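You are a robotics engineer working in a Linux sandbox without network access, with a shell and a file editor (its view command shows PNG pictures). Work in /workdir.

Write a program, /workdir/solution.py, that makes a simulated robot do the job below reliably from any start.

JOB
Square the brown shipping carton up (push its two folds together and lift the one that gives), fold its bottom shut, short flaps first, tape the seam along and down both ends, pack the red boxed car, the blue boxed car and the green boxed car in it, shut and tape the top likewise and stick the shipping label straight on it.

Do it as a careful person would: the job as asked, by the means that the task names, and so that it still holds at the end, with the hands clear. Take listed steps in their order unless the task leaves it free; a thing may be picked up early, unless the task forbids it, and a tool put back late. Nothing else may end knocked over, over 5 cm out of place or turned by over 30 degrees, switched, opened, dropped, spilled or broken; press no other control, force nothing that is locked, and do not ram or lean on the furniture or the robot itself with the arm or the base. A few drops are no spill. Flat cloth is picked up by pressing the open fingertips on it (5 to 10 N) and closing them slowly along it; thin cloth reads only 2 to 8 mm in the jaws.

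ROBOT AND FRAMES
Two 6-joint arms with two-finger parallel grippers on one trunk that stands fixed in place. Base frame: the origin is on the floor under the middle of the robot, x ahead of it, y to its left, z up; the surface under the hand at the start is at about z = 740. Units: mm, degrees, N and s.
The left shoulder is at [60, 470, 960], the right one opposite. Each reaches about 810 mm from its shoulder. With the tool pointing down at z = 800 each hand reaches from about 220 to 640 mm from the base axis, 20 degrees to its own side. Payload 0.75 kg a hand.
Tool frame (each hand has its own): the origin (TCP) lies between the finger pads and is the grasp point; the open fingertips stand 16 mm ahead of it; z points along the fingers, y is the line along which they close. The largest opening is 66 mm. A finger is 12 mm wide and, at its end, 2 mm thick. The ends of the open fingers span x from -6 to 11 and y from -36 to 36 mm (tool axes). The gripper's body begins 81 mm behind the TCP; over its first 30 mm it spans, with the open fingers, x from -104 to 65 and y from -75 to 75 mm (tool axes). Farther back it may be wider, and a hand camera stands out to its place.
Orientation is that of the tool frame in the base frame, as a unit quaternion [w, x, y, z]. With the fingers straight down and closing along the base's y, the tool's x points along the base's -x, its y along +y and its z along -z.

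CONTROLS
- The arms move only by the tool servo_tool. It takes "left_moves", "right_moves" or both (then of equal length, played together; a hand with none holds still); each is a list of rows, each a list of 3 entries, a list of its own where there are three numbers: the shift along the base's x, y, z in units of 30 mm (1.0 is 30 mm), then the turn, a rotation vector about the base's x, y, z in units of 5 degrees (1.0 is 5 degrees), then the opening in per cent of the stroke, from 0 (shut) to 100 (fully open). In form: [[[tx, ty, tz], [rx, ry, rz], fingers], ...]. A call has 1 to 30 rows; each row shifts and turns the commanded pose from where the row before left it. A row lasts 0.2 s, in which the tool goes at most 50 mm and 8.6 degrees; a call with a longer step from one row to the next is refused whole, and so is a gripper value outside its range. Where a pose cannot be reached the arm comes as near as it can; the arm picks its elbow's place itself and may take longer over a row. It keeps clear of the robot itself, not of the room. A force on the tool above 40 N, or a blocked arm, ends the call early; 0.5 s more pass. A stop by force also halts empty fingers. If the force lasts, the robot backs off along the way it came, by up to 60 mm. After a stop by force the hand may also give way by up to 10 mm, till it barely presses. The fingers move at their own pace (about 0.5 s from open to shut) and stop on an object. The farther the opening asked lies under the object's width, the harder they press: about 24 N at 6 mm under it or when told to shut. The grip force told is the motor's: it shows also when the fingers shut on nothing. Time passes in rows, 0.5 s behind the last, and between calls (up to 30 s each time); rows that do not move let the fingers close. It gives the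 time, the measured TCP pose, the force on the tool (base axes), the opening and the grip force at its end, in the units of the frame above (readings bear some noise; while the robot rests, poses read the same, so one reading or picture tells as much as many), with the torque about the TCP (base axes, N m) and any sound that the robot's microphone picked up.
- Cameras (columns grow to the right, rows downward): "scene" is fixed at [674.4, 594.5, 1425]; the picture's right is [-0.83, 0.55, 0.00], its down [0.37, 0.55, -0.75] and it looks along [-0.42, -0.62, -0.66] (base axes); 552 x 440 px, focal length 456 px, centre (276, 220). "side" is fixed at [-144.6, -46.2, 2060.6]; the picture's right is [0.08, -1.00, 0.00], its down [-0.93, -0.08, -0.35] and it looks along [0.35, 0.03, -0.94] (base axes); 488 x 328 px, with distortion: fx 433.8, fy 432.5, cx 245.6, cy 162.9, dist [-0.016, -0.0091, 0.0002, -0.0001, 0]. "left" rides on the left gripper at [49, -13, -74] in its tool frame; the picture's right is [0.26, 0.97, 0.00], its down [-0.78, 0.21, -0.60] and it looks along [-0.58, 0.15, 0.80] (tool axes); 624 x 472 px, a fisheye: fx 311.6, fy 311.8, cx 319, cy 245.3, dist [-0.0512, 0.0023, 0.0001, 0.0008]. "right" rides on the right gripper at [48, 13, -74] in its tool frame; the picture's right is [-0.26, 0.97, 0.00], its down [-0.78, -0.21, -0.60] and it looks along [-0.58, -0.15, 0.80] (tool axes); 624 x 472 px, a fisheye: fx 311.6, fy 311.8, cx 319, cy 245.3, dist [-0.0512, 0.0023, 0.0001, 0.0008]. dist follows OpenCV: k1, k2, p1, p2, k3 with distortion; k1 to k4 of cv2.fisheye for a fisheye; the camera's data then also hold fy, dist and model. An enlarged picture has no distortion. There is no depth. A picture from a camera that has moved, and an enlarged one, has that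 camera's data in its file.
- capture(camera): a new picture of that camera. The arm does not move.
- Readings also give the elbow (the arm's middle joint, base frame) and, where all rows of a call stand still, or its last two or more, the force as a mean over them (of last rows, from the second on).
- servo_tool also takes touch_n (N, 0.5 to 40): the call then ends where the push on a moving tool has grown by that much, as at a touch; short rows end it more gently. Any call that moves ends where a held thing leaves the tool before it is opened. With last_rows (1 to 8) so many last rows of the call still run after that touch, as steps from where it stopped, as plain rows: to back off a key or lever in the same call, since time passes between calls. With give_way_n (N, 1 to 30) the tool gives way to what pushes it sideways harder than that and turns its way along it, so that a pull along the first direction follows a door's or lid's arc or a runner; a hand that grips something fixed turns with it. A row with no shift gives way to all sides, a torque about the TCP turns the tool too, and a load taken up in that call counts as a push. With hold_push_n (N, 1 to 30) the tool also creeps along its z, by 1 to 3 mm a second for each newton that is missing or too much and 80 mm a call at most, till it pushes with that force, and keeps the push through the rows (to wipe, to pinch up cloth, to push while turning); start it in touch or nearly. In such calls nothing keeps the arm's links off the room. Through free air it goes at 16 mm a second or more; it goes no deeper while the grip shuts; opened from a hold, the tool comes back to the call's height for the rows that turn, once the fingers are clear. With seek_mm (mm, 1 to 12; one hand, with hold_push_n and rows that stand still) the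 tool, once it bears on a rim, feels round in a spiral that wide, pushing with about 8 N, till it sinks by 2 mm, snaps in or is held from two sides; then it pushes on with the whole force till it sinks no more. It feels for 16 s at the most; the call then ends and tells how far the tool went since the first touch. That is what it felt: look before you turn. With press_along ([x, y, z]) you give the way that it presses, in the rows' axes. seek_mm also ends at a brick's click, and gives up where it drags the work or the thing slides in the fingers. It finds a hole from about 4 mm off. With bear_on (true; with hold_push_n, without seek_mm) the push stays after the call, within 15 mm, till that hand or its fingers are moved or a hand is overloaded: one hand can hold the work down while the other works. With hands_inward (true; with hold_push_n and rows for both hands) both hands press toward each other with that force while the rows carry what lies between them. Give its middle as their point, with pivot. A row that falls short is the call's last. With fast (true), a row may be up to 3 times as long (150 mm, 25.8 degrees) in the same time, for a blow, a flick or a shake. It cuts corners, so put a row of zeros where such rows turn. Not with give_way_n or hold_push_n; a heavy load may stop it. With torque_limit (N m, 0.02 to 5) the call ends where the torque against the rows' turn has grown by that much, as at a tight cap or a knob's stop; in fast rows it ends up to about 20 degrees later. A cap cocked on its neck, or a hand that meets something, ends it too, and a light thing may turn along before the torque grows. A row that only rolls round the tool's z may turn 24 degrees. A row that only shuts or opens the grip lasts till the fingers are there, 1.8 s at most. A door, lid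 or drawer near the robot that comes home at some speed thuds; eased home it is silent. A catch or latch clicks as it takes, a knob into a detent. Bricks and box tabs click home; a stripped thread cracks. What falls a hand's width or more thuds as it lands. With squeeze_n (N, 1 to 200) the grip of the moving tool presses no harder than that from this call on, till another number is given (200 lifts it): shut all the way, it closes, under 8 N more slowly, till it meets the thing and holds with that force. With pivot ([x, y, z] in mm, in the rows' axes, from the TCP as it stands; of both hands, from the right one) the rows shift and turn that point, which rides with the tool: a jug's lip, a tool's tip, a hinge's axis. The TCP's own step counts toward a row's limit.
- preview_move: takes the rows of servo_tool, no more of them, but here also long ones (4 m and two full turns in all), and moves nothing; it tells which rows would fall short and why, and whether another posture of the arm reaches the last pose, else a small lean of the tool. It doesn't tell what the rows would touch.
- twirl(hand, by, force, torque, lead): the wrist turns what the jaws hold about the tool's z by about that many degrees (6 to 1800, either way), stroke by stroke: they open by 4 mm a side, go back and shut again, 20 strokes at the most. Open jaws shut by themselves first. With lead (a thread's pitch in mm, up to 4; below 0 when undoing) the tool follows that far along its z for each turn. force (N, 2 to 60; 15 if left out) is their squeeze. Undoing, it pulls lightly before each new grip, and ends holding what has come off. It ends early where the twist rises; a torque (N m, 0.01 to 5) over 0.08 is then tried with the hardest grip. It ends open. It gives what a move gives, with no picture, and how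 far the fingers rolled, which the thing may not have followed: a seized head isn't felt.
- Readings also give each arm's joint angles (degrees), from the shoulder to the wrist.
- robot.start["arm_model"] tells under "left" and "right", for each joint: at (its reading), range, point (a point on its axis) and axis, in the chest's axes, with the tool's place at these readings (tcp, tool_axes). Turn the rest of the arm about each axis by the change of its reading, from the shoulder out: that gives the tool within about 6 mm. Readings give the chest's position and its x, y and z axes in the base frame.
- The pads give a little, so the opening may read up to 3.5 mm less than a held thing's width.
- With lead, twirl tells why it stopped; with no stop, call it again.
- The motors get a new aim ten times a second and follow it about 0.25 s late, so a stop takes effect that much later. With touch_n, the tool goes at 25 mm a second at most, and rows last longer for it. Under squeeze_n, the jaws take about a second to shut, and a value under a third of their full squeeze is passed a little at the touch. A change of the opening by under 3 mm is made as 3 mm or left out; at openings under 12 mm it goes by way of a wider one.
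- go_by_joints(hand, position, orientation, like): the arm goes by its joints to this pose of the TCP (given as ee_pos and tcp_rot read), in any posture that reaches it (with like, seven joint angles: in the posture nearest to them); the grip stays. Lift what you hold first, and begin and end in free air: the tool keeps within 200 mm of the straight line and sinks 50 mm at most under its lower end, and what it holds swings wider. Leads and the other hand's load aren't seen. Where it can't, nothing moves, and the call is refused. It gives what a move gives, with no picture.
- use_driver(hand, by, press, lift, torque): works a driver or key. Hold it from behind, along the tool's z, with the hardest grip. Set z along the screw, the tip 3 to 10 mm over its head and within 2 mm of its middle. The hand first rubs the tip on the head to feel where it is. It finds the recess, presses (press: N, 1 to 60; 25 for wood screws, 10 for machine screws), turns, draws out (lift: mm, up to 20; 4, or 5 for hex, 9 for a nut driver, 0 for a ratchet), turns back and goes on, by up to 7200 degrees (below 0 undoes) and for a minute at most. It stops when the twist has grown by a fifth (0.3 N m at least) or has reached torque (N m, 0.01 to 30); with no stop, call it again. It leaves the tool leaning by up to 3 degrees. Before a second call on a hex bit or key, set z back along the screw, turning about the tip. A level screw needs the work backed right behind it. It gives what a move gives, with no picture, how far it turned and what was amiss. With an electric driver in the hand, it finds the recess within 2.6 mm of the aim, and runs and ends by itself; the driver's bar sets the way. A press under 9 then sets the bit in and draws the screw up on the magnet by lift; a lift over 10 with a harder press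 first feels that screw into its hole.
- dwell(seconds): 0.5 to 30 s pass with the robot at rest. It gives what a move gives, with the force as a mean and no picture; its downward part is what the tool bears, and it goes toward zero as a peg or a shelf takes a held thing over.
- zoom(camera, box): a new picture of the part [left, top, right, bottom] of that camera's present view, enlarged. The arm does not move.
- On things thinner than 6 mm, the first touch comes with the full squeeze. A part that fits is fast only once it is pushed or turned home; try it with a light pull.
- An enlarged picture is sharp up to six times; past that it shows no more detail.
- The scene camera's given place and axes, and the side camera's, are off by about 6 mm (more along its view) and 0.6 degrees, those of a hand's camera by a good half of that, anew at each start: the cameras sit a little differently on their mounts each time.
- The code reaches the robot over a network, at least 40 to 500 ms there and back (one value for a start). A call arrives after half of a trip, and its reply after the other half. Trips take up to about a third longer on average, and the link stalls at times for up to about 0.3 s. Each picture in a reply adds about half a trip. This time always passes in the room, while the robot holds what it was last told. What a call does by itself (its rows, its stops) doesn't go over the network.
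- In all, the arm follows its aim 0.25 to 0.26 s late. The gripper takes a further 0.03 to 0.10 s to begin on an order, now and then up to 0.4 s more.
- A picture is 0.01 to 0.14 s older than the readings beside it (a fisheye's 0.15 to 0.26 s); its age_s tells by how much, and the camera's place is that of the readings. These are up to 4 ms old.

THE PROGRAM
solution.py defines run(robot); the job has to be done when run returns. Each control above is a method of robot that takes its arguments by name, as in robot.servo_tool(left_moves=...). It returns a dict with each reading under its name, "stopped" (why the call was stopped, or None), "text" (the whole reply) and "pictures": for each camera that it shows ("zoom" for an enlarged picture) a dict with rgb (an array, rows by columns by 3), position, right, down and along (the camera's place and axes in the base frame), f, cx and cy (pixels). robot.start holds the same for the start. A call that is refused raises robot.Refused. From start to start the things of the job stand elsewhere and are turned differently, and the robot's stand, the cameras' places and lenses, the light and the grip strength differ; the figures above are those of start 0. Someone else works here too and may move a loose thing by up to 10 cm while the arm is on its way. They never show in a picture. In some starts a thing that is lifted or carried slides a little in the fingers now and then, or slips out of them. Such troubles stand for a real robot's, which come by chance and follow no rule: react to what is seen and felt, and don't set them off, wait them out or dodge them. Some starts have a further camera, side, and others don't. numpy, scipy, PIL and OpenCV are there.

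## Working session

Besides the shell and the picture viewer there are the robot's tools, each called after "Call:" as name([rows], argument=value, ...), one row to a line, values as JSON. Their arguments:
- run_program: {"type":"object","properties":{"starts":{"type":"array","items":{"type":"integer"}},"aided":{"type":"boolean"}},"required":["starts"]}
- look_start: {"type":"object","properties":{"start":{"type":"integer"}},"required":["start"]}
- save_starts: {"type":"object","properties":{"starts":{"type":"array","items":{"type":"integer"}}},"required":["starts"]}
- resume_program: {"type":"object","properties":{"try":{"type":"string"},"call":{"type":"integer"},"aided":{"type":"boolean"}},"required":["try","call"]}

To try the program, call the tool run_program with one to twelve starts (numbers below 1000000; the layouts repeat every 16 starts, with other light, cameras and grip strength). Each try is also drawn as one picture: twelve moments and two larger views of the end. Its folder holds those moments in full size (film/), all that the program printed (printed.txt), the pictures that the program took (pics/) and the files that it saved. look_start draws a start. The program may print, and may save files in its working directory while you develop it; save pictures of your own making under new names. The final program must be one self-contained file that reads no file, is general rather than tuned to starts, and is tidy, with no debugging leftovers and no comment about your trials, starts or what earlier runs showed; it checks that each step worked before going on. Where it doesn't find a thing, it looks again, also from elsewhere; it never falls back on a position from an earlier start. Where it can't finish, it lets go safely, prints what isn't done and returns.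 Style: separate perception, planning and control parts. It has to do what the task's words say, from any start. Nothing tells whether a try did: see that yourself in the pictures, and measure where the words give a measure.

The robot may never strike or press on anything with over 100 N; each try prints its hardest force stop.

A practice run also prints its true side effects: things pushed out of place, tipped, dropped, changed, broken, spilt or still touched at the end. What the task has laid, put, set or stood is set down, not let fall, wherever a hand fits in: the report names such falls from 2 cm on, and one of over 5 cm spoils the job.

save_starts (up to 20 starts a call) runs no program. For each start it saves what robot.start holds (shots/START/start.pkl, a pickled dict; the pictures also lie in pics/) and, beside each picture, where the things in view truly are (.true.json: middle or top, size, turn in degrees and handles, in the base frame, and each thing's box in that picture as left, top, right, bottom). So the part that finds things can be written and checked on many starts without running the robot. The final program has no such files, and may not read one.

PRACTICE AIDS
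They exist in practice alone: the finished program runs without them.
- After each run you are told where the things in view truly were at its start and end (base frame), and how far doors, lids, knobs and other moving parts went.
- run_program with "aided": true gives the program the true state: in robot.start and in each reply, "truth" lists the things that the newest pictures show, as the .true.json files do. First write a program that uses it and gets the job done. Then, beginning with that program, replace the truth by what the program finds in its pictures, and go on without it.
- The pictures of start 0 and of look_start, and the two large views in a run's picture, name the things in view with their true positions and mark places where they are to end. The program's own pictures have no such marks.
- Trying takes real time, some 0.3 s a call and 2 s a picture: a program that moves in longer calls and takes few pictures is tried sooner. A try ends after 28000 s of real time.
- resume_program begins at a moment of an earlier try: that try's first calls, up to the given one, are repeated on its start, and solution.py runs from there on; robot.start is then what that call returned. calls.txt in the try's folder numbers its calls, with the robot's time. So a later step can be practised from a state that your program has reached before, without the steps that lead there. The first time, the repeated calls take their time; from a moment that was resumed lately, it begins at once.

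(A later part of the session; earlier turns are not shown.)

```bash
cd /workdir && cat src/m_look.py src/f_space.py
```

```text
# ---------------------------------------------------------------- looking: what stands where

Thing = namedtuple("Thing", "shape height yaws side distance boxes")
CARS = {f"{colour} car": colour for colour in ("red", "blue", "green")}
THINGS = {"gun": Thing(GUN, TABLE, range(0, 360, 8), "right", 280, gun_boxes),
          "feeder": Thing(FEEDER, LABEL_HEIGHT, range(-160, -19, 8), "right", 200, feeder_boxes),
          **{name: Thing(car_shape(colour), TABLE + CAR[2] / 2, range(0, 180, 10), "left", 200, car_boxes)
             for name, colour in CARS.items()}}
SURE, FLOOR_PER_CAR = 0.42, 0.28


def within(a, b, mm, degrees):
    return bool(np.all(np.less(a.gap(b), (mm, degrees))))


class Watch:
    """Keeps track of the things on the table by looking at them, and tells the rig what is in its way."""

    def __init__(self, rig):
        self.rig = rig
        self.places = {}
        self.carton = self.former = None
        self.square = False
        start = [rig.view(camera, picture) for camera, picture in rig.robot.start["pictures"].items()]
        self.fixed = [view.camera for view in start if view.camera not in SIDES]
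        self.views = start

    def note(self, name, frame, boxes=None):
        self.places[name] = frame
        self.rig.things.update({f"{name} {part}": box for part, box in (boxes or THINGS[name].boxes)(frame).items()})

    def forget(self, name):
        self.rig.things = {key: box for key, box in self.rig.things.items() if not key.startswith(name)}

    def look_from(self, side, target, distance, elevation=60.0, unlike=(), toward=None):
        """A picture of a target by a hand's camera, from another bearing than the pictures in unlike; [] if none."""
        rig, bearings = self.rig, [yaw_of(view.pose.p - target) for view in unlike]
        posture = view_posture(rig.room(side), rig.arms[side].posture, target, distance, elevation, bearings, toward)
        if posture is None:
            return []
        rig.go(side, posture)
        return [rig.look(side)]

    def overview(self):
        """Pictures of the whole table, by the fixed cameras and by each empty hand from high up."""
        views = []
        for side, arm in self.rig.arms.items():
            if not len(arm.burden):
                for across in (60, 330):
                    views += self.look_from(side, vec(450, -across * SIDE[side], TABLE), 380, 70)
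                self.rig.park(side)
        return views + [self.rig.look(camera) for camera in self.fixed]

    def survey(self):
        """Find the flat carton, calibrate both arms on it, and spot all other things."""
        rig = self.rig
        for side in SIDES:
            rig.swing(side, rest_joints(side))
        for attempt in range(3):
            self.views = (self.overview() if attempt else self.views) + [rig.look(camera) for camera in self.fixed]
            if self.calibrate(spot(self.views, FLAT_CARTON, TABLE, range(-135, -44, 5))):
                break
        else:
            raise Trouble("the flat carton is not found")
        self.views += self.overview()
        self.note("leaflet", find_leaflet(self.views[-6:]).frame, leaflet_boxes)
        for name in THINGS:
            self.note(name, self.spot(name, self.views))

    def spot(self, name, views, near=None):
        """Roughly where a thing is; the gun's handle is as red as a car."""
        thing, gun = THINGS[name], self.places.get("gun")
        taken = [gun.at(x, 0, 0) for x in (-130, -60, 34)] if name == "red car" else []
        return spot(views, thing.shape, thing.height, thing.yaws, near, taken)

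    def calibrate(self, flat):
        """Sight the flat carton from many postures; true if enough of the sightings agree."""
        rig, shots = self.rig, []
        errors = {side: ArmErrors(side) for side in SIDES}
        for side, arm in rig.arms.items():
            known = len(shots)
            for posture in survey_postures(side, flat, 9):
                rig.travel(side, posture)
                view = rig.look(side)
                self.views.append(view)
                sighting = sight_flat_carton(view, flat, 45 if len(shots) < known + 3 else 25)
                if sighting:
                    shots.append((side, view.joints, view.mount, sighting))
                    if len(shots) <= known + 3:
                        flat, errors, _ = calibrate_arms(shots, flat, errors)
                        arm.recalibrate(errors[side])
            rig.travel(side, rest_joints(side))
        if not shots:
            return False
        flat, errors, misfits = calibrate_arms(shots, flat, errors)
        agreeing = [shot[0] for shot, misfit in zip(shots, misfits) if misfit < 6]
        if min(map(agreeing.count, SIDES)) < 6:
            errors = {side: ArmErrors(side) for side in SIDES}
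        for side, arm in rig.arms.items():
            arm.recalibrate(errors[side])
        for view in self.views:
            if view.camera in SIDES:
                view.pose = errors[view.camera].camera(view)
        self.know(lying_tube(flat, FLAT_ANGLE))
        return min(map(agreeing.count, SIDES)) >= 6

    def find(self, name):
        """Look at a thing from close by; where it isn't seen, search for it, from elsewhere too."""
        thing, views = THINGS[name], []
        for attempt in range(6):
            place = self.places[name]
            if attempt == 3:
                views, place = [], self.spot(name, self.overview())
            views += self.look_from(thing.side, place.p, thing.distance * (1 + 0.25 * len(views)), 62, views)
            fit = fit_on_table(views, thing.shape, place)
            if fit.agreement < SURE + 0.1 and views:
                rough = self.spot(name, views, place.p)
                fit = max(fit, fit_on_table(views, thing.shape, rough), key=lambda each: each.agreement)
            if fit.agreement > SURE:
                self.note(name, fit.frame)
                if within(fit.frame, place, 40, 180):
                    return fit.frame
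        raise Trouble(f"the {name} is not found")

    def stayed(self, name):
        """Whether a thing lies about where it did, as the hand that is about to take it sees it."""
        thing, place = THINGS[name], self.places[name]
        fit = fit_on_table([self.rig.look(thing.side)], thing.shape, place, (6, 6, 4))
        if fit.agreement < SURE - 0.1 or not within(fit.frame, place, 8, 6):
            return False
        self.note(name, place.toward(fit.frame, 0.6))
        return True

    def in_hand(self, side, shape, held, pivot, spread, views):
        """A thing's frame in the tool's, as pictures show it; None if they don't."""
        tool = self.rig.arms[side].pose
        fit = fit_held(views, shape, tool @ held, pivot, spread)
        return tool.inv() @ fit.frame if fit.agreement > SURE - 0.1 else None

    def know(self, carton):
        self.former, self.carton = None, carton
        self.rig.things["carton"] = carton_box(carton)

    def expect(self, carton):
        """Note what the carton should be like after a step, and what it is like if the step fails."""
        former = self.carton
        self.know(carton)
        if not within(former.rim, carton.rim, 20, 10) or abs(former.skew - carton.skew) > 15:
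            self.former = former

    def see_carton(self):
        """Look at the carton from two sides, and from more where that leaves doubt."""
        sides, views = [side for side, arm in self.rig.arms.items() if not len(arm.burden)], []
        for _ in range(3):
            for side in (sides * 2)[:2]:
                views += self.look_from(side, self.carton.rim.at(0, 0, -40), 340, 52, views)
            for guess in filter(None, (self.carton, self.former)):
                carton, agreement = (fit_carton if self.square else fit_tube)(views, best_shift(views, guess))
                if carton.skew > 81:
                    carton = sighted_flat(views, carton)
                if carton and agreement > SURE + 0.1:
                    self.know(carton)
                    self.views = views
                    return
        raise Trouble("the carton is not found as expected")

    def carton_moved(self):
        """Look at the carton anew; true if it no longer stands where it did."""
        before = self.carton
        self.see_carton()
        return not within(self.carton.rim, before.rim, 8, 3)

    def carton_stayed(self, views):
        """Whether the carton stands where it did, by pictures from the hands that are about to touch it."""
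        rim, *build = self.carton
        burdens = np.concatenate([placed(arm.pose, arm.burden) for arm in self.rig.arms.values()])
        fit = fit_on_table([view.without(burdens) for view in views], carton_shape(*build), rim)
        return fit.agreement > SURE - 0.1 and within(fit.frame, rim, 14, 6)

    def taped(self):
        """Whether tape shows along the seam and down both ends."""
        for side, (points, outward) in zip(("left", "left", "right"), tape_patches(self.carton.rim)):
            middle = points.mean(0)
            if not facing_views(self.views, middle, outward):
                self.views += self.look_from(side, middle, 250, 45, toward=yaw_of(outward))
            if mean_vote(facing_views(self.views, middle, outward), "tape", points) < -0.1:
                return False
        return True

    def in_carton(self, name):
        """Whether a car's colour shows in the carton or, as glare may pale it, enough of the floor is covered."""
        rim = self.carton.rim
        views = self.look_from("left", rim.at(0, 0, -50), 300, 85)
        floor = rim.at(lattice(range(-95, 96, 5), range(-68, 69, 4), [FLOOR + CAR[2] - rim.p[2]]))
        cars = (1 - mean_vote(views, "card", floor)) / 2 / FLOOR_PER_CAR
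        return bool(views) and (mean_vote(views, CARS[name], floor) > -0.9 or cars > list(CARS).index(name) + 0.5)

    def label_lies(self, seat):
        """Whether the label is seen on its seat, and straight."""
        views = []
        for _ in range(2):
            views += self.look_from("left", seat.p, 250, 70, views)
            fit = fit_on_table(views, LABEL, seat)
            if fit.agreement > SURE - 0.1 and within(fit.frame, seat, 25, 8):
                return True
        return False


# ---------------------------------------------------------------- planning: room and routes

class Box:
    """A block about the origin of a frame."""

    def __init__(self, frame, size):
        self.frame, self.half = frame, np.asarray(size, float) / 2

    @classmethod
    def between(cls, frame, low, high):
        return cls(frame @ Pose(np.add(low, high) / 2), np.subtract(high, low))

    def balls(self, spacing=22.0):
        """Balls (x, y, z, radius) that fill the block."""
        radius = min(self.half.min(), spacing * 0.7)
        axes = [np.linspace(-h, h, int(np.ceil(2 * h / spacing)) + 1) for h in self.half - radius]
        points = self.frame.at(np.stack(np.meshgrid(*axes), -1).reshape(-1, 3))
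        return np.column_stack([points, np.full(len(points), radius)])


FIXTURES = {"table": Box.between(Pose(), (150, -1500, 600), (1500, 1500, TABLE)),
            "robot": Box.between(Pose(), (-400, -700, 700), (178, 700, 848)),
            "table left": Box.between(Pose(), (150, 620, 700), (1500, 1500, TABLE + 60)),
            "table right": Box.between(Pose(), (150, -1500, 700), (1500, -560, TABLE + 60))}


def hand_balls(side, opening):
    """Balls (x, y, z, radius) that make up a hand, in its tool's frame."""
    finger = [(0, 1.2, 15.5, 1.5), (7, 1.2, 15.5, 1.5), (-1, 3, 8, 3.3), (7, 3, 8, 3.3), (-4, 6, -3, 6), (7, 6, -3, 6),
              (-7, 10, -17, 9), (7, 10, -17, 9), (-10, 15, -34, 12), (9, 15, -34, 12), (-15, 18, -56, 13),
              (16, 18, -56, 13)]
    balls = [(x, s * (opening / 2 + y), z, r) for x, y, z, r in finger for s in (-1, 1)]
    balls += [(x, y, -86, 18) for x in (-15, 8) for y in np.linspace(-60, 60, 7)]
    balls += [(-52, 0, -110, 20), (-72, 0, -100, 24), (-84, 0, -108, 24), (28, 10 * SIDE[side], -84, 10),
              (48.5, 13 * SIDE[side], -74, 14)]
    return np.array(balls + [(0, 0, z, 35) for z in (-120, -147, -174, -198)], float)


def placed(pose, balls):
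    return np.column_stack([pose.at(balls[:, :3]), balls[:, 3]])


def arm_balls(side, joints, errors, hand):
    """Balls that make up an arm with its hand, in the base frame."""
    elbow, wrist, tool = arm_chain(side, joints + errors.zeros)
    links = np.concatenate([np.linspace(wrist, elbow, 9)[1:], np.linspace(elbow, shoulder(side), 6)[1:3]])
    return np.concatenate([placed(tool, hand), np.column_stack([links, np.full(len(links), 36.0)])])


class Room:
    """What one arm has to keep clear of: blocks, and the balls of the other arm."""

    def __init__(self, side, errors, hand, boxes, balls=None):
        self.side, self.errors, self.hand, self.balls = side, errors, hand, balls
        self.boxes, self.names = boxes, list(boxes)
        self.axes = np.array([box.frame.R for box in boxes.values()])
        self.middles = np.array([box.frame.p for box in boxes.values()])[:, None]
        self.halves = np.array([box.half for box in boxes.values()])[:, None]

    def block_gaps(self, balls):
        beyond = np.abs((balls[:, :3] - self.middles) @ self.axes) - self.halves
        outside = np.sqrt((np.maximum(beyond, 0) ** 2).sum(-1)) + np.minimum(beyond.max(-1), 0)
        return (outside - balls[:, 3]).min(1)

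    def gaps(self, joints):
        """The least distance to each block and, last, to the other arm."""
        own, other = arm_balls(self.side, joints, self.errors, self.hand), np.inf
        if self.balls is not None:
            other = (cdist(own[:, :3], self.balls[:, :3]) - own[:, 3:] - self.balls[:, 3]).min()
        return np.append(self.block_gaps(own), other)

    def follow(self, poses, joints):
        """The postures along a row of tool poses; None where a joint's end or the straight wrist is met."""
        postures = []
        for pose in poses:
            following = self.errors.joints(pose, joints)
            if (following is None or joint_margin(following) < 3 or following[2] < 22 or abs(following[4]) < WRIST_BENT
                    or np.abs(following - joints).max() > 45):
                return None
            postures.append(following)
            joints = following
        return postures

    def best_posture(self, poses, present):
        """The posture at the first of these poses from which the arm follows them best, and the room it then has."""
        poses = [a.toward(b, share) for a, b in zip(poses, poses[1:] + poses[-1:])
                 for share in np.arange(0, 1, 1 / np.ceil(max(np.divide(a.gap(b), (40, 15))) + 1e-6))]
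        best = (None, -np.inf)
        for first in self.errors.solutions(poses[0]):
            postures = self.follow(poses, first)
            if postures:
                score = min(min(self.gaps(q).min(), 2 * joint_margin(q), q[2] - 20, 2 * abs(q[4]) - 10, 30)
                            for q in postures)
                score -= np.abs(first - present).sum() / 200 + 10 * (first[4] < 0)
                best = max(best, (first, score), key=lambda pair: pair[1])
        return best

    def route(self, start, goal, margin=28.0):
        """Postures that lead from start to goal, as far from all things as margin or the two ends; else None."""
        ends = [(q, self.gaps(q)) for q in (start, goal)]
        reach = vec(9, 9, 7, 4, 4.5, 2.5)

        def free(q):
            needed = np.min([np.maximum(gaps - 1.5, -8) + 0.2 * max(0, np.linalg.norm((q - end) * reach) - 25)
                             for end, gaps in ends], axis=0)
            return q[2] > 21 and (self.gaps(q) >= np.minimum(margin, needed)).all()

        def joined(a, b):
            count = int(np.linalg.norm((b - a) * reach) / 20) + 2
            shares = np.linspace(0, 1, count)[1:]
            return all(free(a + share * (b - a)) for share in np.append(shares[count // 2::4], shares))

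        return [goal] if joined(start, goal) else self.shortened(self.searched(start, goal, joined, reach), joined)

    def exits(self, joints):
        """Postures straight above and behind the tool."""
        tool = self.errors.tool(joints)
        found = [self.errors.joints(tool.shifted(way * mm), joints)
                 for mm in (60, 130) for way in (EZ, -tool.z, unit(EZ - tool.z))]
        return [q for q in found if q is not None and joint_margin(q) > 2 and q[4] * joints[4] > 0]

    def searched(self, start, goal, joined, reach):
        """Grow a tree of postures from either end till they meet."""
        trees = [[[end]] + [[end, q] for q in self.exits(end) if joined(end, q)] for end in (start, goal)]
        for out, home in product(*trees):
            if joined(out[-1], home[-1]):
                return out + home[::-1]
        chance = np.random.default_rng(1)
        low = np.maximum(np.minimum(start, goal) - vec(35, 45, 45, 60, 50, 50), JOINT_LOW + vec(3, 3, 22, 3, 3, 3))
        high = np.minimum(np.maximum(start, goal) + vec(20, 15, 30, 60, 50, 50), JOINT_HIGH - vec(3, 3, 20, 3, 3, 3))

        def nearest(tree, q):
            return tree[int(np.linalg.norm((np.array([branch[-1] for branch in tree]) - q) * reach, axis=1).argmin())]

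        for attempt in range(1500):
            grown, other = trees[attempt % 2], trees[1 - attempt % 2]
            toward = chance.uniform(low, high)
            branch = nearest(grown, toward)
            step = toward - branch[-1]
            q = branch[-1] + step * min(1, chance.uniform(40, 260) / np.linalg.norm(step * reach))
            if joined(branch[-1], q):
                grown.append(branch + [q])
                meeting = nearest(other, q)
                if joined(q, meeting[-1]):
                    return (grown[-1] + meeting[::-1])[::-1 if attempt % 2 else 1]
        return None

    @staticmethod
    def shortened(path, joined):
        if path is None:
            return None
        at, kept = 0, []
        while at < len(path) - 1:
            at = next((k for k in range(len(path) - 1, at + 1, -1) if joined(path[at], path[k])), at + 1)
            kept.append(path[at])
        return kept
```

```bash
cd /workdir && cat src/dev.py; cat /tmp/r4.py; cat t6.py; cat sm.sh st.sh dr.sh
```

```text
# ---------------------------------------------------------------- dev helpers
import pickle, time, sys, os, traceback
from PIL import Image
np.set_printoptions(precision=1, suppress=True, linewidth=220)
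_log=None
def log(*a):
    global _log
    if _log is None: _log=open('log.txt','w')
    print(*a,file=_log,flush=True)
def short(n): return n.replace('brown shipping ','').replace('carton ','')
def iv(v): return '('+','.join(str(int(round(x))) for x in v)+')'
class Spy:
    def __init__(s,robot): s._r=robot; s.start=robot.start; s.Refused=robot.Refused; s.n=0; s.truth={}; s.fresh={}; s.clock=0; s.take(robot.start)
    def take(s,r):
        if 'truth' in r and r.get('pictures'): s.fresh={short(t['name']):t for t in r['truth']}; s.truth.update(s.fresh)
        s.clock=r.get('clock',s.clock); s.force={k:r.get(k+'_finger_force',0) for k in SIDES}
    def __getattr__(s,k):
        f=getattr(s._r,k)
        def g(**kw):
            r=f(**kw); s.n+=1; s.take(r)
            snd=[l for l in r['text'].split('\n') if l and not l.startswith(('stops so far','left_','right_','clock','chest','left joints allow','right joints allow','stopped'))] if k!='capture' else []
            if r.get('stopped') or snd: log('    !',s.n,k,r.get('stopped') or '',str(snd)[:200])
            return r
        return g
def _enc(v):
    if isinstance(v,Pose): return ('POSE',v.p,v.R)
    if isinstance(v,Box): return ('BOX',v.frame.p,v.frame.R,v.half*2)
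    if isinstance(v,ArmErrors): return ('ERR',v.side,v.values)
    if isinstance(v,Grip): return ('GRIP',*map(_enc,v))
    if isinstance(v,Carton): return ('CARTON',_enc(v.rim),v.depth,v.flaps,v.skew)
    if isinstance(v,dict): return {k:_enc(x) for k,x in v.items()}
    if isinstance(v,list): return [_enc(x) for x in v]
    return v
def _dec(v):
    if isinstance(v,tuple) and v and isinstance(v[0],str):
        if v[0]=='POSE': return Pose(*v[1:])
        if v[0]=='BOX': return Box(Pose(*v[1:3]),v[3])
        if v[0]=='ERR': return ArmErrors(*v[1:])
        if v[0]=='GRIP': return Grip(*map(_dec,v[1:]))
        if v[0]=='CARTON': return Carton(_dec(v[1]),*v[2:])
    if isinstance(v,dict): return {k:_dec(x) for k,x in v.items()}
    if isinstance(v,list): return [_dec(x) for x in v]
    return v
def dump_view(v,name,**extra):
    d=_enc({k:x for k,x in v.__dict__.items() if k in('pose','f','c','fisheye','dist','size','camera','joints','mount','table_tint')}); d['png']=cv2.imencode('.png',v.rgb)[1]; d['hid']=np.packbits(v.hidden); d['extra']=_enc(extra)
    pickle.dump(d,open(name+'.view','wb'))
def read_view(path):
    d=pickle.load(open(path,'rb')); v=View.__new__(View); v.rgb=cv2.imdecode(d.pop('png'),1); h=d.pop('hid'); v.hidden=np.unpackbits(h)[:v.rgb.shape[0]*v.rgb.shape[1]].reshape(v.rgb.shape[:2])>0
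    v.tint=v.table_tint=None; v.ballots={}; v.__dict__.update(_dec(d)); v.name=os.path.basename(path)[:-5]; return v
def tpose(t): return Pose(t['centre'],rot_z(t['yaw']))
def tgun(t):
    c,h=vec(*t['centre']),vec(*t['handles'][0]); R=rot_z(t['yaw']); return Pose((c+h)/2-R@vec(-47,8.5,29),R)
def tight(rig,side,pose,without=()):
    room=rig.room(side,without); out=[]
    for q in rig.arms[side].errors.solutions(pose):
        g=room.gaps(q); n=room.names+['arm']; out.append(f"{iv(q)} m{joint_margin(q):.0f} "+' '.join(f'{n[k]}:{g[k]:.0f}' for k in np.argsort(g)[:3]))
    log('tight',side,' | '.join(out))
def wrapf(owner,name,after=None,before=None):
    f=owner[name] if isinstance(owner,dict) else getattr(owner,name)
    def g(*a,**k):
        c=before and before(*a,**k); r=f(*a,**k); after and after(r,*a,**k); return r
    owner.__setitem__(name,g) if isinstance(owner,dict) else setattr(owner,name,g)
SHOT=[0]; CAMS=['scene']; HALF=230
def shoot(rig,p,half=None):
    for cam in CAMS:
        pic=rig.robot.capture(camera=cam)['pictures'][cam]; v=View(pic); im=v.rgb
        if cam not in SIDES:
            c=v.pixels(vec(*p)); h=(half or HALF)*v.f[0]/np.linalg.norm(vec(*p)-v.pose.p)
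            b=[int(max(0,c[0]-h)),int(max(0,c[1]-h)),int(min(v.size[0],c[0]+h)),int(min(v.size[1],c[1]+h))]; im=cv2.resize(im[b[1]:b[3],b[0]:b[2]],None,fx=2,fy=2,interpolation=cv2.INTER_CUBIC)
        Image.fromarray(im).save(f'f{SHOT[0]:02d}{cam}.png')
    SHOT[0]+=1
def angle(rig):
    rig.robot.capture(camera='scene'); T=rig.robot.fresh
    return '[t%.0f a%.0f f%s]'%(rig.robot.clock,next((T[k]['now'] if k!='back wall' else 180-T[k]['now'] for k in('left wall','right wall','back wall') if k in T),-1),T.get('back bottom flap',{}).get('now'))
def probe(rig):
    rig.robot.capture(camera='scene'); T=rig.robot.fresh; c=lambda k:J.gauge.at(vec(*T[k]['centre']))
    ax=[];off=[]; mid=(rig.left.tip+rig.right.tip)/2; hy=rig.left.pose.y
    for w in ('front','back','left','right'):
        P={k:c(n) for k,n in ((-1,w+' bottom flap'),(0,w+' wall'),(1,w+' top flap')) if n in T}; ks=sorted(P); d=90 if w in('front','back') else 86.2
        if len(ks)>1: a=unit(P[ks[-1]]-P[ks[0]]); ax.append(a); off.append([(r.tip-P[ks[0]])@a+ks[0]*d for r in (rig.left,rig.right)])
    if not ax: return '[?]'
    a=unit(np.mean(ax,0)); lw=next((T[k]['now'] if k!='back wall' else 180-T[k]['now'] for k in('left wall','right wall','back wall') if k in T),-1)
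    return '[t%.0f a%.0f y%.0f,%.0f tip%.0f tw%.0f]'%(rig.robot.clock,lw,*np.mean(off,0),np.degrees(np.arcsin(-a[2])),np.degrees(np.arccos(min(1,abs(a@hy)))))
J=None; DRY=False
def instrument():
    G=globals()
    def init(s,*a):
        Exception.__init__(s,*a); st=traceback.extract_stack()[:-1]; log('  TROUBLE',J.rig.robot.n,*a,'@',' '.join(f'{f.name}:{f.lineno}' for f in st[-6:] if f.name not in('g','dev_run')))
    Trouble.__init__=init
    def looked(v,rig,cam):
        v.name=f'v{rig.robot.n:04d}{cam}'; w=J.watch
        dump_view(v,v.name,truth=rig.robot.fresh,carton=w.carton,places=w.places,arms={s:a.pose for s,a in rig.arms.items()},held=J.held)
    DRY or wrapf(Rig,'look',looked)
    perform=Rig.perform
    def perf(rig,steps,lag=30.):
        out=[]
        try:
            for s in steps:
                try: perform(rig,[s],lag)
                finally:
                    out.append('/'.join(iv(rig.arms[k].lag()) for k in s.hands))
                    if G.get('PROBE') and G['PROBE'](sys._getframe(1).f_code.co_name,len(steps)): out[-1]+=probe(rig)
                    if G.get('FILM') and G['FILM'](sys._getframe(1).f_code.co_name,len(steps)): shoot(rig,np.mean([rig.arms[k].tip for k in s.hands],axis=0))
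        finally: DRY or log('   do',sys._getframe(1).f_code.co_name,sys._getframe(1).f_lineno,f'#{rig.robot.n}',' '.join(out))
    Rig.perform=perf
    wrapf(Rig,'grip',lambda r,rig,side,o: log('   grip',side,o,r,'%.1fN'%rig.robot.force[side]))
    def chosen(r,options,rate,*a,**k):
        if any(f.name=='choose' for f in traceback.extract_stack()) or G.get('INNER'): return
        who=sys._getframe(2).f_code.co_name
        if who in('best_pinch','best_drag','best_grip','best_home','best_standing') and r[1]>8: return
        log('  chose',who,desc(r[0]),'%.0f'%r[1])
        if r[1]<5:
            G['INNER']=1
            for o in ([r[0]] if r[0] is not None else [o for o,c in sorted(options,key=lambda p:p[1])[:2]]):
                v=[]
                for x in rate(o):
                    v.append('%.0f'%x)
                    if x<-99: break
                log('  rated',who,desc(o),' '.join(v))
            G['INNER']=0
    wrapf(G,'choose',chosen)
    def explain(rig,steps,grips,without=('carton',),pace=1):
        for side,grip in grips.items():
            hand=rig.arms[side].hand(grip); P=track(steps,side); q,sc=rig.best_posture(side,P,without,hand)
            if q is not None and sc<5:
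                room=rig.room(side,without,hand,True); P=[a.toward(b,x) for a,b in zip(P,P[1:]+P[-1:]) for x in (0,.25,.5,.75)]; w=[]
                for i,q in enumerate(room.follow(P,q) or []): g=room.gaps(q)[:-1]; w.append(min((g.min(),room.names[g.argmin()]),(2*joint_margin(q),'joint'),(q[2]-20,'elbow'),(2*abs(q[4])-10,'wrist'))+(i/4,iv(q)))
                log('  tight',[f.name for f in traceback.extract_stack() if f.name in dir(Job) and f.name not in('at_carton','achieve','attempt')][-1],side,'%.0f'%sc,'%.0f %s step%.1f %s'%min(w) if w else '')
    wrapf(Rig,'begin',before=explain)
    if DRY: return
    def mid(r,w):
        if sys._getframe(2).f_code.co_name=='square_up': J.rig.dwell(0.5); log('  CK call',J.rig.robot.n); pickle.dump((J.rig.robot.n,state(J)),open(f'stage2_{J.rig.robot.n}.pkl','wb'))
    wrapf(Watch,'see_carton',mid)
    nm=lambda views:','.join(getattr(v,'name','?')[1:6] for v in views[:5])
    def shadow(stuff,frame):
        T=J.rig.robot.fresh; k={'red':'red boxed car','blue':'blue boxed car','green':'green boxed car','tape':'red tape gun','dark':'shipping label','paper':'shipping label'}.get(stuff)
        if k not in T or 'centre' not in T[k]: return ''
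        t=J.gauge@(tgun(T[k]) if stuff=='tape' else tpose(T[k])); return f"err{iv(frame.p-t.p)} {wrap(yaw_of(frame.x)-yaw_of(t.x),180):.0f} tilt{T[k].get('tilt')}"
    def fitted(r,views,shape,frame,*a):
        who=sys._getframe(2).f_code.co_name
        if who!='fit_carton': log('  fit',who,shape[0].stuff,nm(views),desc(r.frame),'d',np.round(r.values,1),'a%.2f'%r.agreement,shadow(shape[0].stuff,r.frame))
    wrapf(G,'fit_on_table',fitted); wrapf(G,'fit_held',fitted)
    def cfit(r,views,e):
        T=J.rig.robot.truth; s=' '.join(''.join(w[0] for w in k.split())+'=%g'%t['now'] for k,t in sorted(T.items()) if 'now' in t and abs(t['now'])>0.9 and k not in ('back wall','right wall'))
        if 'inside' in T: t=J.gauge@Pose(T['inside']['top'],rot_z(T['inside']['yaw'])); s+=f" err{iv((r[0].rim.p-t.p)[:2])} {wrap(yaw_of(r[0].rim.x)-yaw_of(t.x),180):.0f}"
        log('  carton',nm(views),desc(r[0].rim),'d',iv(r[0].rim.p-e.rim.p),iv(r[0].flaps),'skew%.0f a%.2f'%(r[0].skew,r[1]),'|',s)
    wrapf(G,'fit_carton',cfit); wrapf(G,'fit_tube',cfit)
    wrapf(G,'mean_vote',lambda r,views,stuff,pts: log('  vote',sys._getframe(2).f_code.co_name,stuff,nm(views),'%.2f'%r))
    wrapf(Job,'run_tape',lambda r,*a: log('  heard',r))
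    wrapf(G,'calibrate_arms',lambda r,shots,*a: len(shots)>7 and log('  calib',len(shots),iv(r[2]),desc(r[0])))
    wrapf(G,'spot',lambda r,views,shape,*a: log('  spot',shape[0].stuff,desc(r)))
def desc(o):
    if isinstance(o,Pose): return f'{iv(o.p)}{yaw_of(o.x):.0f}'
    if isinstance(o,Grip): return 'G'+iv(o.at.p)+iv(o.at.z*10)
    if isinstance(o,(tuple,list)): return '['+' '.join(map(desc,o))+']'
    return str(o)
def state(job):
    w=job.watch; r=job.rig
    return _enc(dict(arms={k:a.__dict__ for k,a in r.arms.items()},things=r.things,tints=r.table_tints,truth=r.robot.truth,watch={k:v for k,v in w.__dict__.items() if k not in('rig','views')},job={k:v for k,v in job.__dict__.items() if k not in('rig','watch')}))
def dev_run(robot,first=0,last=99,ck=None,after=None):
    global J
    robot=Spy(robot); instrument()
    if ck:
        import glob; C=[pickle.load(open(f,'rb')) for c in ck.split(',') for f in glob.glob(f'/workdir/runs/{c}*/stage{first}.pkl')+glob.glob(f'/workdir/runs/{c}*/stage{first}_*.pkl')]
        n,d=min(C,key=lambda c:sum(np.abs(c[1]['arms'][s]['reading'][1]-robot.start[s+'_ee_pos']).sum() for s in SIDES)); d=_dec(d); robot.start=dict(robot.start,pictures={}); robot.n=n
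    job=J=Job(robot); job.gauge=Pose()
    if ck:
        for s,a in d['arms'].items(): job.rig.arms[s].__dict__.update(a)
        job.rig.things=d['things']; job.rig.table_tints=d['tints']; robot.truth={**d['truth'],**robot.truth}; job.watch.__dict__.update(d['watch']); job.__dict__.update(d['job']); job.rig.note(robot.start)
        if job.watch.carton is None: job.watch.know(lying_tube(job.watch.flat,FLAT_ANGLE))
        if first>2: job.watch.square=True
    for k,(name,stage) in list(enumerate(job.stages()))[first:last+1]:
        log('STAGE',k,name,'call',robot.n,'clock',robot.clock,'cpu %.0f'%time.process_time())
        try: stage()
        except (Trouble,robot.Refused) as e: log('GAVE UP',repr(e)); return job
        if k==0 and 'carton' in robot.truth and not DRY:
            c=robot.truth['carton']; fl=lowest_wall(job.watch.carton); job.gauge=fl@Pose(c['centre'][:2]+[740],rot_z(c['yaw'])).inv(); log('  gauge',iv(fl.p-c['centre']),'%.1f'%yaw_of(job.gauge.x))
        job.rig.dwell(0.5); pickle.dump((robot.n,state(job)),open(f'stage{k+1}.pkl','wb'))
    log('END call',robot.n,'clock',robot.clock,'cpu %.0f'%time.process_time()); after and after(job)
    return job
from t6 import *
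B=dict(FIXTURES)
for x,y,yaw in ((345,-35,-24),(350,-55,-30),(345,-52,-33),(335,-70,-34)):
    rim=Pose((x,y,920),rot_z(yaw)); body=set_on_table(Pose(rim.p, rim.R @ rot_y(180)))
    for sense in (1,-1):
      o=f'{x} {y} {yaw} {sense:2d}'
      for st in ((385,-15,-8),(385,-45,-20),(405,-45,-20)):
        (lying,*first),(upright,*second)=turning_over(body,Pose((st[0],st[1],740),rot_z(st[2])),sense)
        for a,b,p in ((body,lying,first),(lying,upright,second)):
            S=quarter_turn(a,b,*p); o+=' '+''.join(f(why(s,track(S,s),B,hand_balls(s,g))) for s,g in THREE_POINTS.items())
        o+='|'
      print(o)
from tl import *
LAY=pickle.load(open('layouts.pkl','rb'))
def setup(s):
    L={k:Pose(v[:3],rot_z(v[3])) for k,v in LAY[s].items()}; B=dict(FIXTURES)
    for n in L:
        if n!='flat': B.update({f'{n} {k}':b for k,b in (leaflet_boxes if n=='leaflet' else THINGS[n].boxes)(L[n]).items()})
    return L,B
def why(side,poses,B,hand,without=()):
    room=Room(side,ArmErrors(side),hand,{k:b for k,b in B.items() if not k.startswith(tuple(without))}); q,sc=room.best_posture(poses,rest_joints(side))
    if q is None: return -99,'x'
    P=[a.toward(b,x) for a,b in zip(poses,poses[1:]+poses[-1:]) for x in (0,.25,.5,.75)]; w=[(30,'')]
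    for q in room.follow(P,q) or []: g=room.gaps(q)[:-1]; w.append(min((g.min(),room.names[g.argmin()].split()[0][:3]),(2*joint_margin(q),'j'),(q[2]-20,'e'),(2*abs(q[4])-10,'w')))
    return min(w)[0],min(w)[1]+'-'*int(q[4]<0)
f=lambda r:'%3.0f%-4s'%r if r[0]>-99 else '  x    '
if __name__=='__main__':
  for s in range(16):
    L,B=setup(s); flat=L['flat']; o=f'{s:2d} L'
    for lean in (20,10,0,-10):
        o+=f(why('left',[beside_folds(flat,8,h,h,lean)['left'] for h in (50,3)],B,hand_balls('left',50),('table',)))
    o+=' R'
    for lean in (20,14,8,0):
        o+=f(why('right',[beside_folds(flat,8,50,50,lean)['right'],beside_folds(flat,8,4,4,lean)['right']]+track(opening_steps(flat,4,6,lean),'right'),B,hand_balls('right',50),('table',)))
    print(o)
#!/bin/bash
# sm.sh prefix : troubles and outcome of runs
for d in runs/$1*; do echo "== $d $(tail -1 $d/log.txt | cut -c1-120)"; awk '/^STAGE/{st=$2} /TROUBLE|^    !/{print "  s" st, $0}' $d/log.txt | grep -v "heard: \(rip\|a rip\)" | sed 's/; the commanded pose is now the measured one//; s/_run_code:88 <module>:74//' | cut -c1-${2:-200} | head -${3:-14}; done
#!/bin/bash
# st.sh run stage [cut] [head]
awk -v s=$2 '/^STAGE/{st=$2} st==s' runs/$1*/log.txt | sed 's/; the commanded pose is now the measured one//' | cut -c1-${3:-220} | head -${4:-70}
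#!/bin/bash
# dr.sh a b [cut] [flags] : dry runs on two cores
m=$(( ($1+$2)/2 )); export OMP_NUM_THREADS=1 OPENBLAS_NUM_THREADS=1; python3 dry.py $1:$m $4 > /tmp/d1.txt & python3 dry.py $m:$2 $4 > /tmp/d2.txt; wait; cat /tmp/d1.txt /tmp/d2.txt | cut -c1-${3:-330} | head -90
```

```bash
cd /workdir && ./st.sh 112_start39 13 260 40; ./st.sh 112_start43 6 260 30; ./st.sh 112_start41 8 260 50
```

```text
STAGE 13 sticking the label on call 738 clock 1483.1 cpu 175
  chose place_shut_carton (373,-51,848)-29 4
  rated place_shut_carton (373,-51,848)-29 4 20
  chose best_labelling [18 1] 20
  fit find dark 0741r (600,-349,815)-95 d [0.3 1.2 0.3] a0.89 err(3,1,0) 1 tilt0
  fit stayed dark 0744r (602,-352,815)-95 d [ 1.8 -2.8  0.1] a0.58 err(5,-1,0) 1 tilt0
   do reach_for 2169 #745 (0,-1,0)
   do reach_for 2171 #746 (0,0,0)
   grip right 0 0.2 33.1N
   do take_label 2751 #748 (-1,1,0)
  fit in_hand paper 0755l (353,-75,927)61 d [ 0.5 -2.1  0.1  0.3] a0.85 err(0,-2,4) 1 tilt32
  fit carton_stayed card 0755l (374,-53,848)-29 d [ 1.3 -1.7 -0.6] a0.84 
   do stick_label 2722 #757 (-1,1,2) (-1,1,0)
   do stick_label 2724 #763 (1,-1,0) (0,-1,-1) (2,-1,-1)
   do stick_label 2728 #770 (-3,0,-1) (-4,0,-2) (-4,0,-2)
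   grip right 14 12.3 0.0N
   do stick_label 2730 #773 (5,-5,-2) (1,0,2)
   do stick_label 2732 #799 (-3,0,2) (-1,2,1) (-1,1,-2) (-1,1,-2) (-1,1,1) (-1,2,-2) (-1,2,-2) (-1,2,-2) (-1,1,0) (1,2,-2) (0,1,-2) (0,1,-2) (0,2,2) (0,2,-2) (-1,2,-2) (-1,2,-2) (-1,2,-2) (0,3,-2) (0,3,-2) (0,3,-2) (0,3,-2) (-1,2,-2) (-1,2,-2) (0,2,-2) (-2,4,-
  TROUBLE 799 the left arm cannot reach [ 397. -100.  917.] @ perf:2881 perform:1688 move:1662 play:1672 row:1609 order:1583
   do stick_label 2733 #799 (-2,4,6)
GAVE UP Trouble('the left arm cannot reach [ 397. -100.  917.]')
STAGE 6 turning the carton over call 332 clock 695.6 cpu 89
  chose turn_over [(385,-15,740)-8 1] -10
  rated turn_over [(385,-15,740)-8 1] 80 15 -10 18 18
  tight turn_over right -10 2 robot step0.0 (62,31,152,1,-91,-92)
  TROUBLE 335 the right arm finds no way @ achieve:2103 roll:2586 at_carton:2142 begin:1750 go:1770
  carton 0341l,0343r (354,-52,813)149 d (-4,-3,0) (0,2,0,3) skew1 a0.75 | bbf=90.3 btf=1.9 fbf=90.1 lbf=90 lw=89.6 rbf=90 err(-2,-1) -0
  tight turn_over right -13 -1 robot step0.0 (62,31,152,2,-91,-92)
  TROUBLE 346 the right arm finds no way @ achieve:2103 roll:2586 at_carton:2142 begin:1750 go:1770
  carton 0352l,0354r (353,-51,813)150 d (0,1,0) (0,4,0,3) skew0 a0.75 | bbf=90.3 btf=1.9 fbf=90.1 lbf=90 lw=89.6 rbf=90 err(-2,0) 0
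  tight turn_over right -13 -1 robot step0.0 (62,31,152,1,-91,-92)
  TROUBLE 357 the right arm finds no way @ achieve:2103 roll:2586 at_carton:2142 begin:1750 go:1770
  carton 0363l,0365r (352,-51,813)149 d (-1,0,0) (0,4,0,3) skew0 a0.73 | bbf=90.3 btf=1.9 fbf=90.1 lbf=90 lw=89.6 rbf=90 err(-3,0) -0
  TROUBLE 365 the right arm finds no way @ _run_code:88 <module>:74 run:2972 turn_over:2599 achieve:2110
GAVE UP Trouble('the right arm finds no way')
STAGE 8 packing the blue car call 466 clock 1049.0 cpu 129
  chose best_place (381,-15,848)-8 11
  fit find blue 0469l (457,344,762)89 d [ 2.1 -1.9 -0.2] a0.53 err(-2,0,0) -1 tilt0
  fit stayed blue 0473l (457,347,762)90 d [0.  2.5 0.7] a0.85 err(-2,2,0) 0 tilt0
   do reach_for 2169 #474 (0,0,0)
   do reach_for 2171 #475 (0,0,-1)
   grip left 34 50.0 33.2N
   do lift 2182 #477 (2,-1,2)
  fit in_hand blue 0478l (455,349,858)90 d [ 3.2 -0.6  1.5] a0.74 err(-1,4,-1) 1 tilt0
  fit carton_stayed card 0483r (381,-9,848)-9 d [-0.1  5.9 -0.5] a0.81 
   do stow_car 2668 #484 (-1,0,0)
  fit in_hand blue 0485l (322,10,847)80 d [15.  -4.5 -2.9] a0.56 err(3,16,1) -2 tilt32
  TROUBLE 485 the blue car slips in the fingers @ run:2972 pack:2609 pack_car:2654 stow_car:2670 check_hold:2664
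  TROUBLE 487 the left arm finds no way @ pack:2611 let_go:2200 set_down:2187 begin:1750 go:1770
GAVE UP Trouble('the left arm finds no way')
```

```bash
cd /workdir && cat src/c_perc.py; python3 /tmp/r4.py 2>&1 | head -12 || true
```

```text
# ---------------------------------------------------------------- perception: colours and edges

TABLE = 740.0
LONG, SHORT, TALL = 200.0, 145.0, 106.0
LONG_FLAP, SHORT_FLAP = 73.0, 70.0
USUAL_TABLE = vec(-0.02, -0.11)
# Each stuff's tint against the table's: its direction, the strengths at which it begins and is sure, its scatter.
STUFFS = {"card": (-42, 0.09, 0.19, 0.55), "tape": (-52, 0.33, 0.45, 0.35), "red": (3, 0.17, 0.4, 0.45),
          "blue": (124, 0.25, 0.45, 0.35), "green": (-153, 0.22, 0.42, 0.3), "paper": (90, 0.025, 0.075, 0.6),
          "dark": (105, 0.03, 0.1, 0.7)}
PRINTED = ("red", "blue", "green", "paper")


def sample(image, pixels):
    """Bilinear look-up of an array of pixels."""
    grid = np.asarray(pixels, np.float32)
    flat = grid if grid.ndim == 3 else grid.reshape(1, -1, 2)
    out = cv2.remap(image, flat[..., 0], flat[..., 1], cv2.INTER_LINEAR, borderMode=cv2.BORDER_REPLICATE)
    return out.reshape(grid.shape[:-1] + image.shape[2:])


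def tint_of(rgb):
    """Red and blue against green, as logarithms."""
    return np.log((rgb[..., ::2] + 8) / (rgb[..., 1:2] + 8))


def table_tint(view):
    """The tint in which a camera shows the bare table."""
    rgb, seen = plan_view(view, cv2.blur(view.rgb.astype(np.float32), (3, 3)), Pose((0, 0, TABLE)),
                          np.arange(260, 640, 5.0), np.arange(-520, 520, 5.0))
    light = rgb[seen].max(1)
    tints = tint_of(rgb[seen])[(light > 0.6 * np.percentile(light, 90)) & (light < 253)]
    likely = np.exp(-((tints - USUAL_TABLE) ** 2).sum(1) / (2 * 0.12 ** 2))
    near = cdist(tints[::len(tints) // 300 + 1], tints) < 0.03
    return np.median(tints[near[(near @ likely).argmax()]], axis=0)


def colours(view):
    """Each pixel's brightness against the table's, and its tint less the table's."""
    if view.tint is None:
        rgb = cv2.GaussianBlur(view.rgb.astype(np.float32), (0, 0), 0.7)
        view.tint = (tint_of(rgb) - view.table_tint).astype(np.float32)
        light = rgb.max(-1)
        bare = light[(np.linalg.norm(view.tint, axis=-1) < 0.05) & (light > 70)]
        view.light = light / np.float32(np.median(bare) if len(bare) > 2000 else 200)
    return view.light, view.tint


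def ramp(values, low, high):
    return np.clip((values - low) / (high - low), 0, 1)


def ballot(view, stuff):
    """For each pixel from 1 (it shows this stuff) to -1 (it doesn't); 0 where that can't be told."""
    if stuff not in view.ballots:
        light, tint = colours(view)
        direction, faint, full, spread = STUFFS[stuff]
        along = tint @ heading(direction)[:2].astype(np.float32)
        across = np.abs(tint @ heading(direction + 90)[:2].astype(np.float32))
        share = ramp(along, faint, full) * ramp(spread * along + 0.03 - across, -0.04, 0.04)
        if stuff == "paper":
            share *= ramp(light, 0.6, 0.8)
        if stuff == "dark":
            share *= ramp(light, 0.85, 0.65)
        if stuff in PRINTED:
            share = np.maximum(share, ndimage.binary_erosion(ndimage.binary_fill_holes(share > 0.5), iterations=2))
        view.ballots[stuff] = ((2 * share - 1) * ramp(light, 0.06, 0.16) * ~view.hidden).astype(np.float32)
    return view.ballots[stuff]


def plan_view(view, image, frame, xs, ys):
    """An image resampled onto the x-y plane of a frame (rows along x), and where the camera sees it."""
    X, Y = np.meshgrid(xs, ys, indexing="ij")
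    points = frame.at(np.stack([X, Y, 0 * X], -1))
    pixels = view.pixels(points)
    seen = view.inside(pixels) & (view.pose.local(points)[..., 2] > 0) & (sample(np.float32(view.hidden), pixels) == 0)
    return sample(image, pixels), seen


def edge_normals(view, pose, points, tangents, outward):
    """Pixels of edge points and the outward normals of the edges in the picture."""
    pixels = view.pixels(points, pose)
    along = view.pixels(points + tangents, pose) - pixels
    normals = np.stack([along[:, 1], -along[:, 0]], -1)
    normals /= np.maximum(np.linalg.norm(normals, axis=1, keepdims=True), 1e-9)
    sign = ((view.pixels(points + outward, pose) - pixels) * normals).sum(1)
    return pixels, normals * np.where(sign < 0, -1, 1)[:, None]


def find_card_edges(view, pixels, normals, reach):
    """Where card ends against a light ground, searched along the normals."""
    light, tint = colours(view)
    warmth = tint[..., 0] - tint[..., 1]
    steps = np.arange(-reach - 4, reach + 4.01, 0.5)
    probes = pixels[:, None] + normals[:, None] * steps[None, :, None]
    warm, bright = sample(warmth, probes), sample(light, probes)
    fall = (warm[:, 4:-12] - warm[:, 12:-4]) * (bright[:, 16:] > 0.7 * bright[:, :-16])
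    rows, best = np.arange(len(pixels)), fall.argmax(1)
    window = warm[rows[:, None], best[:, None] + np.arange(17)]
    level = (window[:, :8].max(1) + window[:, -1]) / 2
    above = window - level[:, None]
    crossing = (above[:, :-1] >= 0) & (above[:, 1:] < 0)
    k = np.where(crossing, np.abs(np.arange(16) - 7.5), 99).argmin(1)
    share = above[rows, k] / np.maximum(above[rows, k] - above[rows, k + 1], 1e-6)
    found = pixels + normals * (steps[best + k] + 0.5 * share)[:, None]
    good = (crossing.any(1) & (fall[rows, best] > 0.13) & (best > 0) & (best < fall.shape[1] - 1)
            & (window[:, :8].max(1) > 0.18) & view.inside(found, 6))
    return found, good


# ---------------------------------------------------------------- perception: the flat carton

def flat_outline():
    """Upper and lower rim points, tangents and normals of the flat carton, in its own frame."""
    left, right, lift = -LONG / 2, LONG / 2 + SHORT, 5.0
    long_v, short_v = TALL / 2 + LONG_FLAP + 0.4, TALL / 2 + SHORT_FLAP + 0.2
    edges = [((left - 0.4, -48), (left - 0.4, 48), (-1, 0)), ((right + 0.3, -48), (right + 0.3, 48), (1, 0))]
    for s in (-1, 1):
        edges += [((left + 3.1, 58 * s), (left + 3.1, 118 * s), (-1, 0)),
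                  ((right - 3.3, 58 * s), (right - 3.3, 118 * s), (1, 0)),
                  ((left + 8, long_v * s), (right - 7, long_v * s), (0, s))]
    rims, tangents, normals = [], [], []
    for a, b, normal in edges:
        a, b = vec(*a), vec(*b)
        for u, v in np.linspace(a, b, int(np.linalg.norm(b - a) / 6) + 1):
            on_end = normal[0] == 0
            upper_v = np.sign(v) * short_v if on_end and u < left + SHORT else v
            lower_v = np.sign(v) * short_v if on_end and u > LONG / 2 else v
            rims.append([(u, upper_v, 9.5 + 3.3 * min(1, (u - left) / SHORT)),
                         (u, lower_v, 0.3 + lift * max(0, (u - LONG / 2) / SHORT))])
            tangents.append(np.append(unit(b - a), 0))
            normals.append((*normal, 0))
    return np.array(rims), np.array(tangents), np.array(normals, float)


FLAT_OUTLINE = flat_outline()


def moved_camera(pose, values):
    return Pose(pose.p + values[:3], from_rotvec(values[3:]) @ pose.R)


def sight_flat_carton(view, frame, doubt):
    """The camera's pose in the flat carton's frame, with a weight matrix; None if the outline won't fit."""
    rims, tangents, outward = FLAT_OUTLINE
    camera = frame.inv() @ view.pose
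    values = np.zeros(6)
    for reach in [r for r in (45, 25, 12) if r <= 2 * doubt] + [6, 4, 4]:
        pose, scale = moved_camera(camera, values), max(0.5, reach / 6.5)
        pixels, normals = edge_normals(view, pose, rims[:, 0], tangents, outward)
        lower = view.pixels(rims[:, 1], pose)
        outer = ((lower - pixels) * normals).sum(1) > 0
        found, good = find_card_edges(view, np.where(outer[:, None], lower, pixels), normals, reach)
        if good.sum() < 50:
            return None
        points = np.where(outer[:, None], rims[:, 1], rims[:, 0])[good]

        def misfit(x):
            across = ((view.pixels(points, moved_camera(camera, x)) - found[good]) * normals[good]).sum(1)
            return np.append(across, x / vec(30, 30, 30, 10, 10, 10) * scale)

        fit = least_squares(misfit, values, loss="cauchy", f_scale=scale, max_nfev=25)
        values = fit.x
    close = np.abs(fit.fun[:-6]) < 1.0
    sides = {tuple(n) for n in outward[good][close] if (outward[good][close] == n).all(1).sum() >= 8}
    if close.sum() < 60 or close.mean() < 0.7 or len(sides) < 3:
        return None
    weight = np.linalg.cholesky(fit.jac[:-6].T @ fit.jac[:-6] + 1e-6 * np.eye(6)).T / 3
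    return moved_camera(camera, values), weight


def sighting_misfit(sighting, frame, camera):
    seen, weight = sighting
    camera = frame.inv() @ camera
    return weight @ np.append(camera.p - seen.p, to_rotvec(camera.R @ seen.R.T))


def place_flat_carton(sightings, frame):
    """The flat carton's frame that best suits pairs of a sighting and the camera's pose."""
    def misfit(x):
        return np.concatenate([sighting_misfit(sighting, slid(frame, x), camera) for sighting, camera in sightings])

    return slid(frame, least_squares(misfit, np.zeros(3), loss="soft_l1", f_scale=2.0).x)


def calibrate_arms(shots, frame, errors):
    """Both arms' errors and the carton's frame that explain the sightings; also each one's misfit.

    A shot is (side, joint readings, camera in the tool's frame, sighting)."""
    spread = np.tile(ArmErrors.SPREAD, 2)

    def unpack(x):
        values = (x[3:] * spread).reshape(2, -1)
        return (frame @ nudge(vec(x[0], x[1], 0, 0, 0, x[2])),
                {side: ArmErrors(side, v) for side, v in zip(SIDES, values)})

    def misfit(x):
        carton, arms = unpack(x)
        return np.concatenate([x[3:], x[:3] / 100] + [
            sighting_misfit(sighting, carton, arms[side].tool(joints) @ mount @ arms[side].mount)
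            for side, joints, mount, sighting in shots])

    start = np.concatenate([np.zeros(3)] + [errors[side].values / ArmErrors.SPREAD for side in SIDES])
    fit = least_squares(misfit, start, max_nfev=6)
    fit = least_squares(misfit, fit.x, loss="soft_l1", f_scale=2.0, max_nfev=8)
    return (*unpack(fit.x), np.linalg.norm(fit.fun[len(start):].reshape(-1, 6), axis=1))
345 -35 -24  1  30-     4rob-  30-    30-   |  30-     4rob-  19j-   19rob-|  24j-    4rob-  12j-   28rob-|
345 -35 -24 -1  27j    30-     30     30-   |  27j    30-     24j    21rob-|  27j    30-     17j    30-   |
350 -55 -30  1  29j-   -3rob-  30-    30-   |  29j-   -3rob-  19j-   19rob-|  24j-   -3rob-  12j-   28rob-|
350 -55 -30 -1   9j    30-     30     30-   |   9j    30-     24j    21rob-|   9j    30-     17j    30-   |
345 -52 -33  1  24j-  -15rob-  30-    30-   |  24j-  -15rob-  19j-   19rob-|  24j-  -15rob-  12j-   28rob-|
345 -52 -33 -1   x     18j     30     30-   |   x     18rob-  24j    21rob-|   x     18rob-  17j    30-   |
335 -70 -34  1  26j-  -28rob-  30-    30-   |  26j-  -28rob-  19j-   19rob-|  24j-  -28rob-  12j-   28rob-|
335 -70 -34 -1   x      9rob   30     30-   |   x      9rob-  24j    21rob-|   x      9rob-  17j    30-   |
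```

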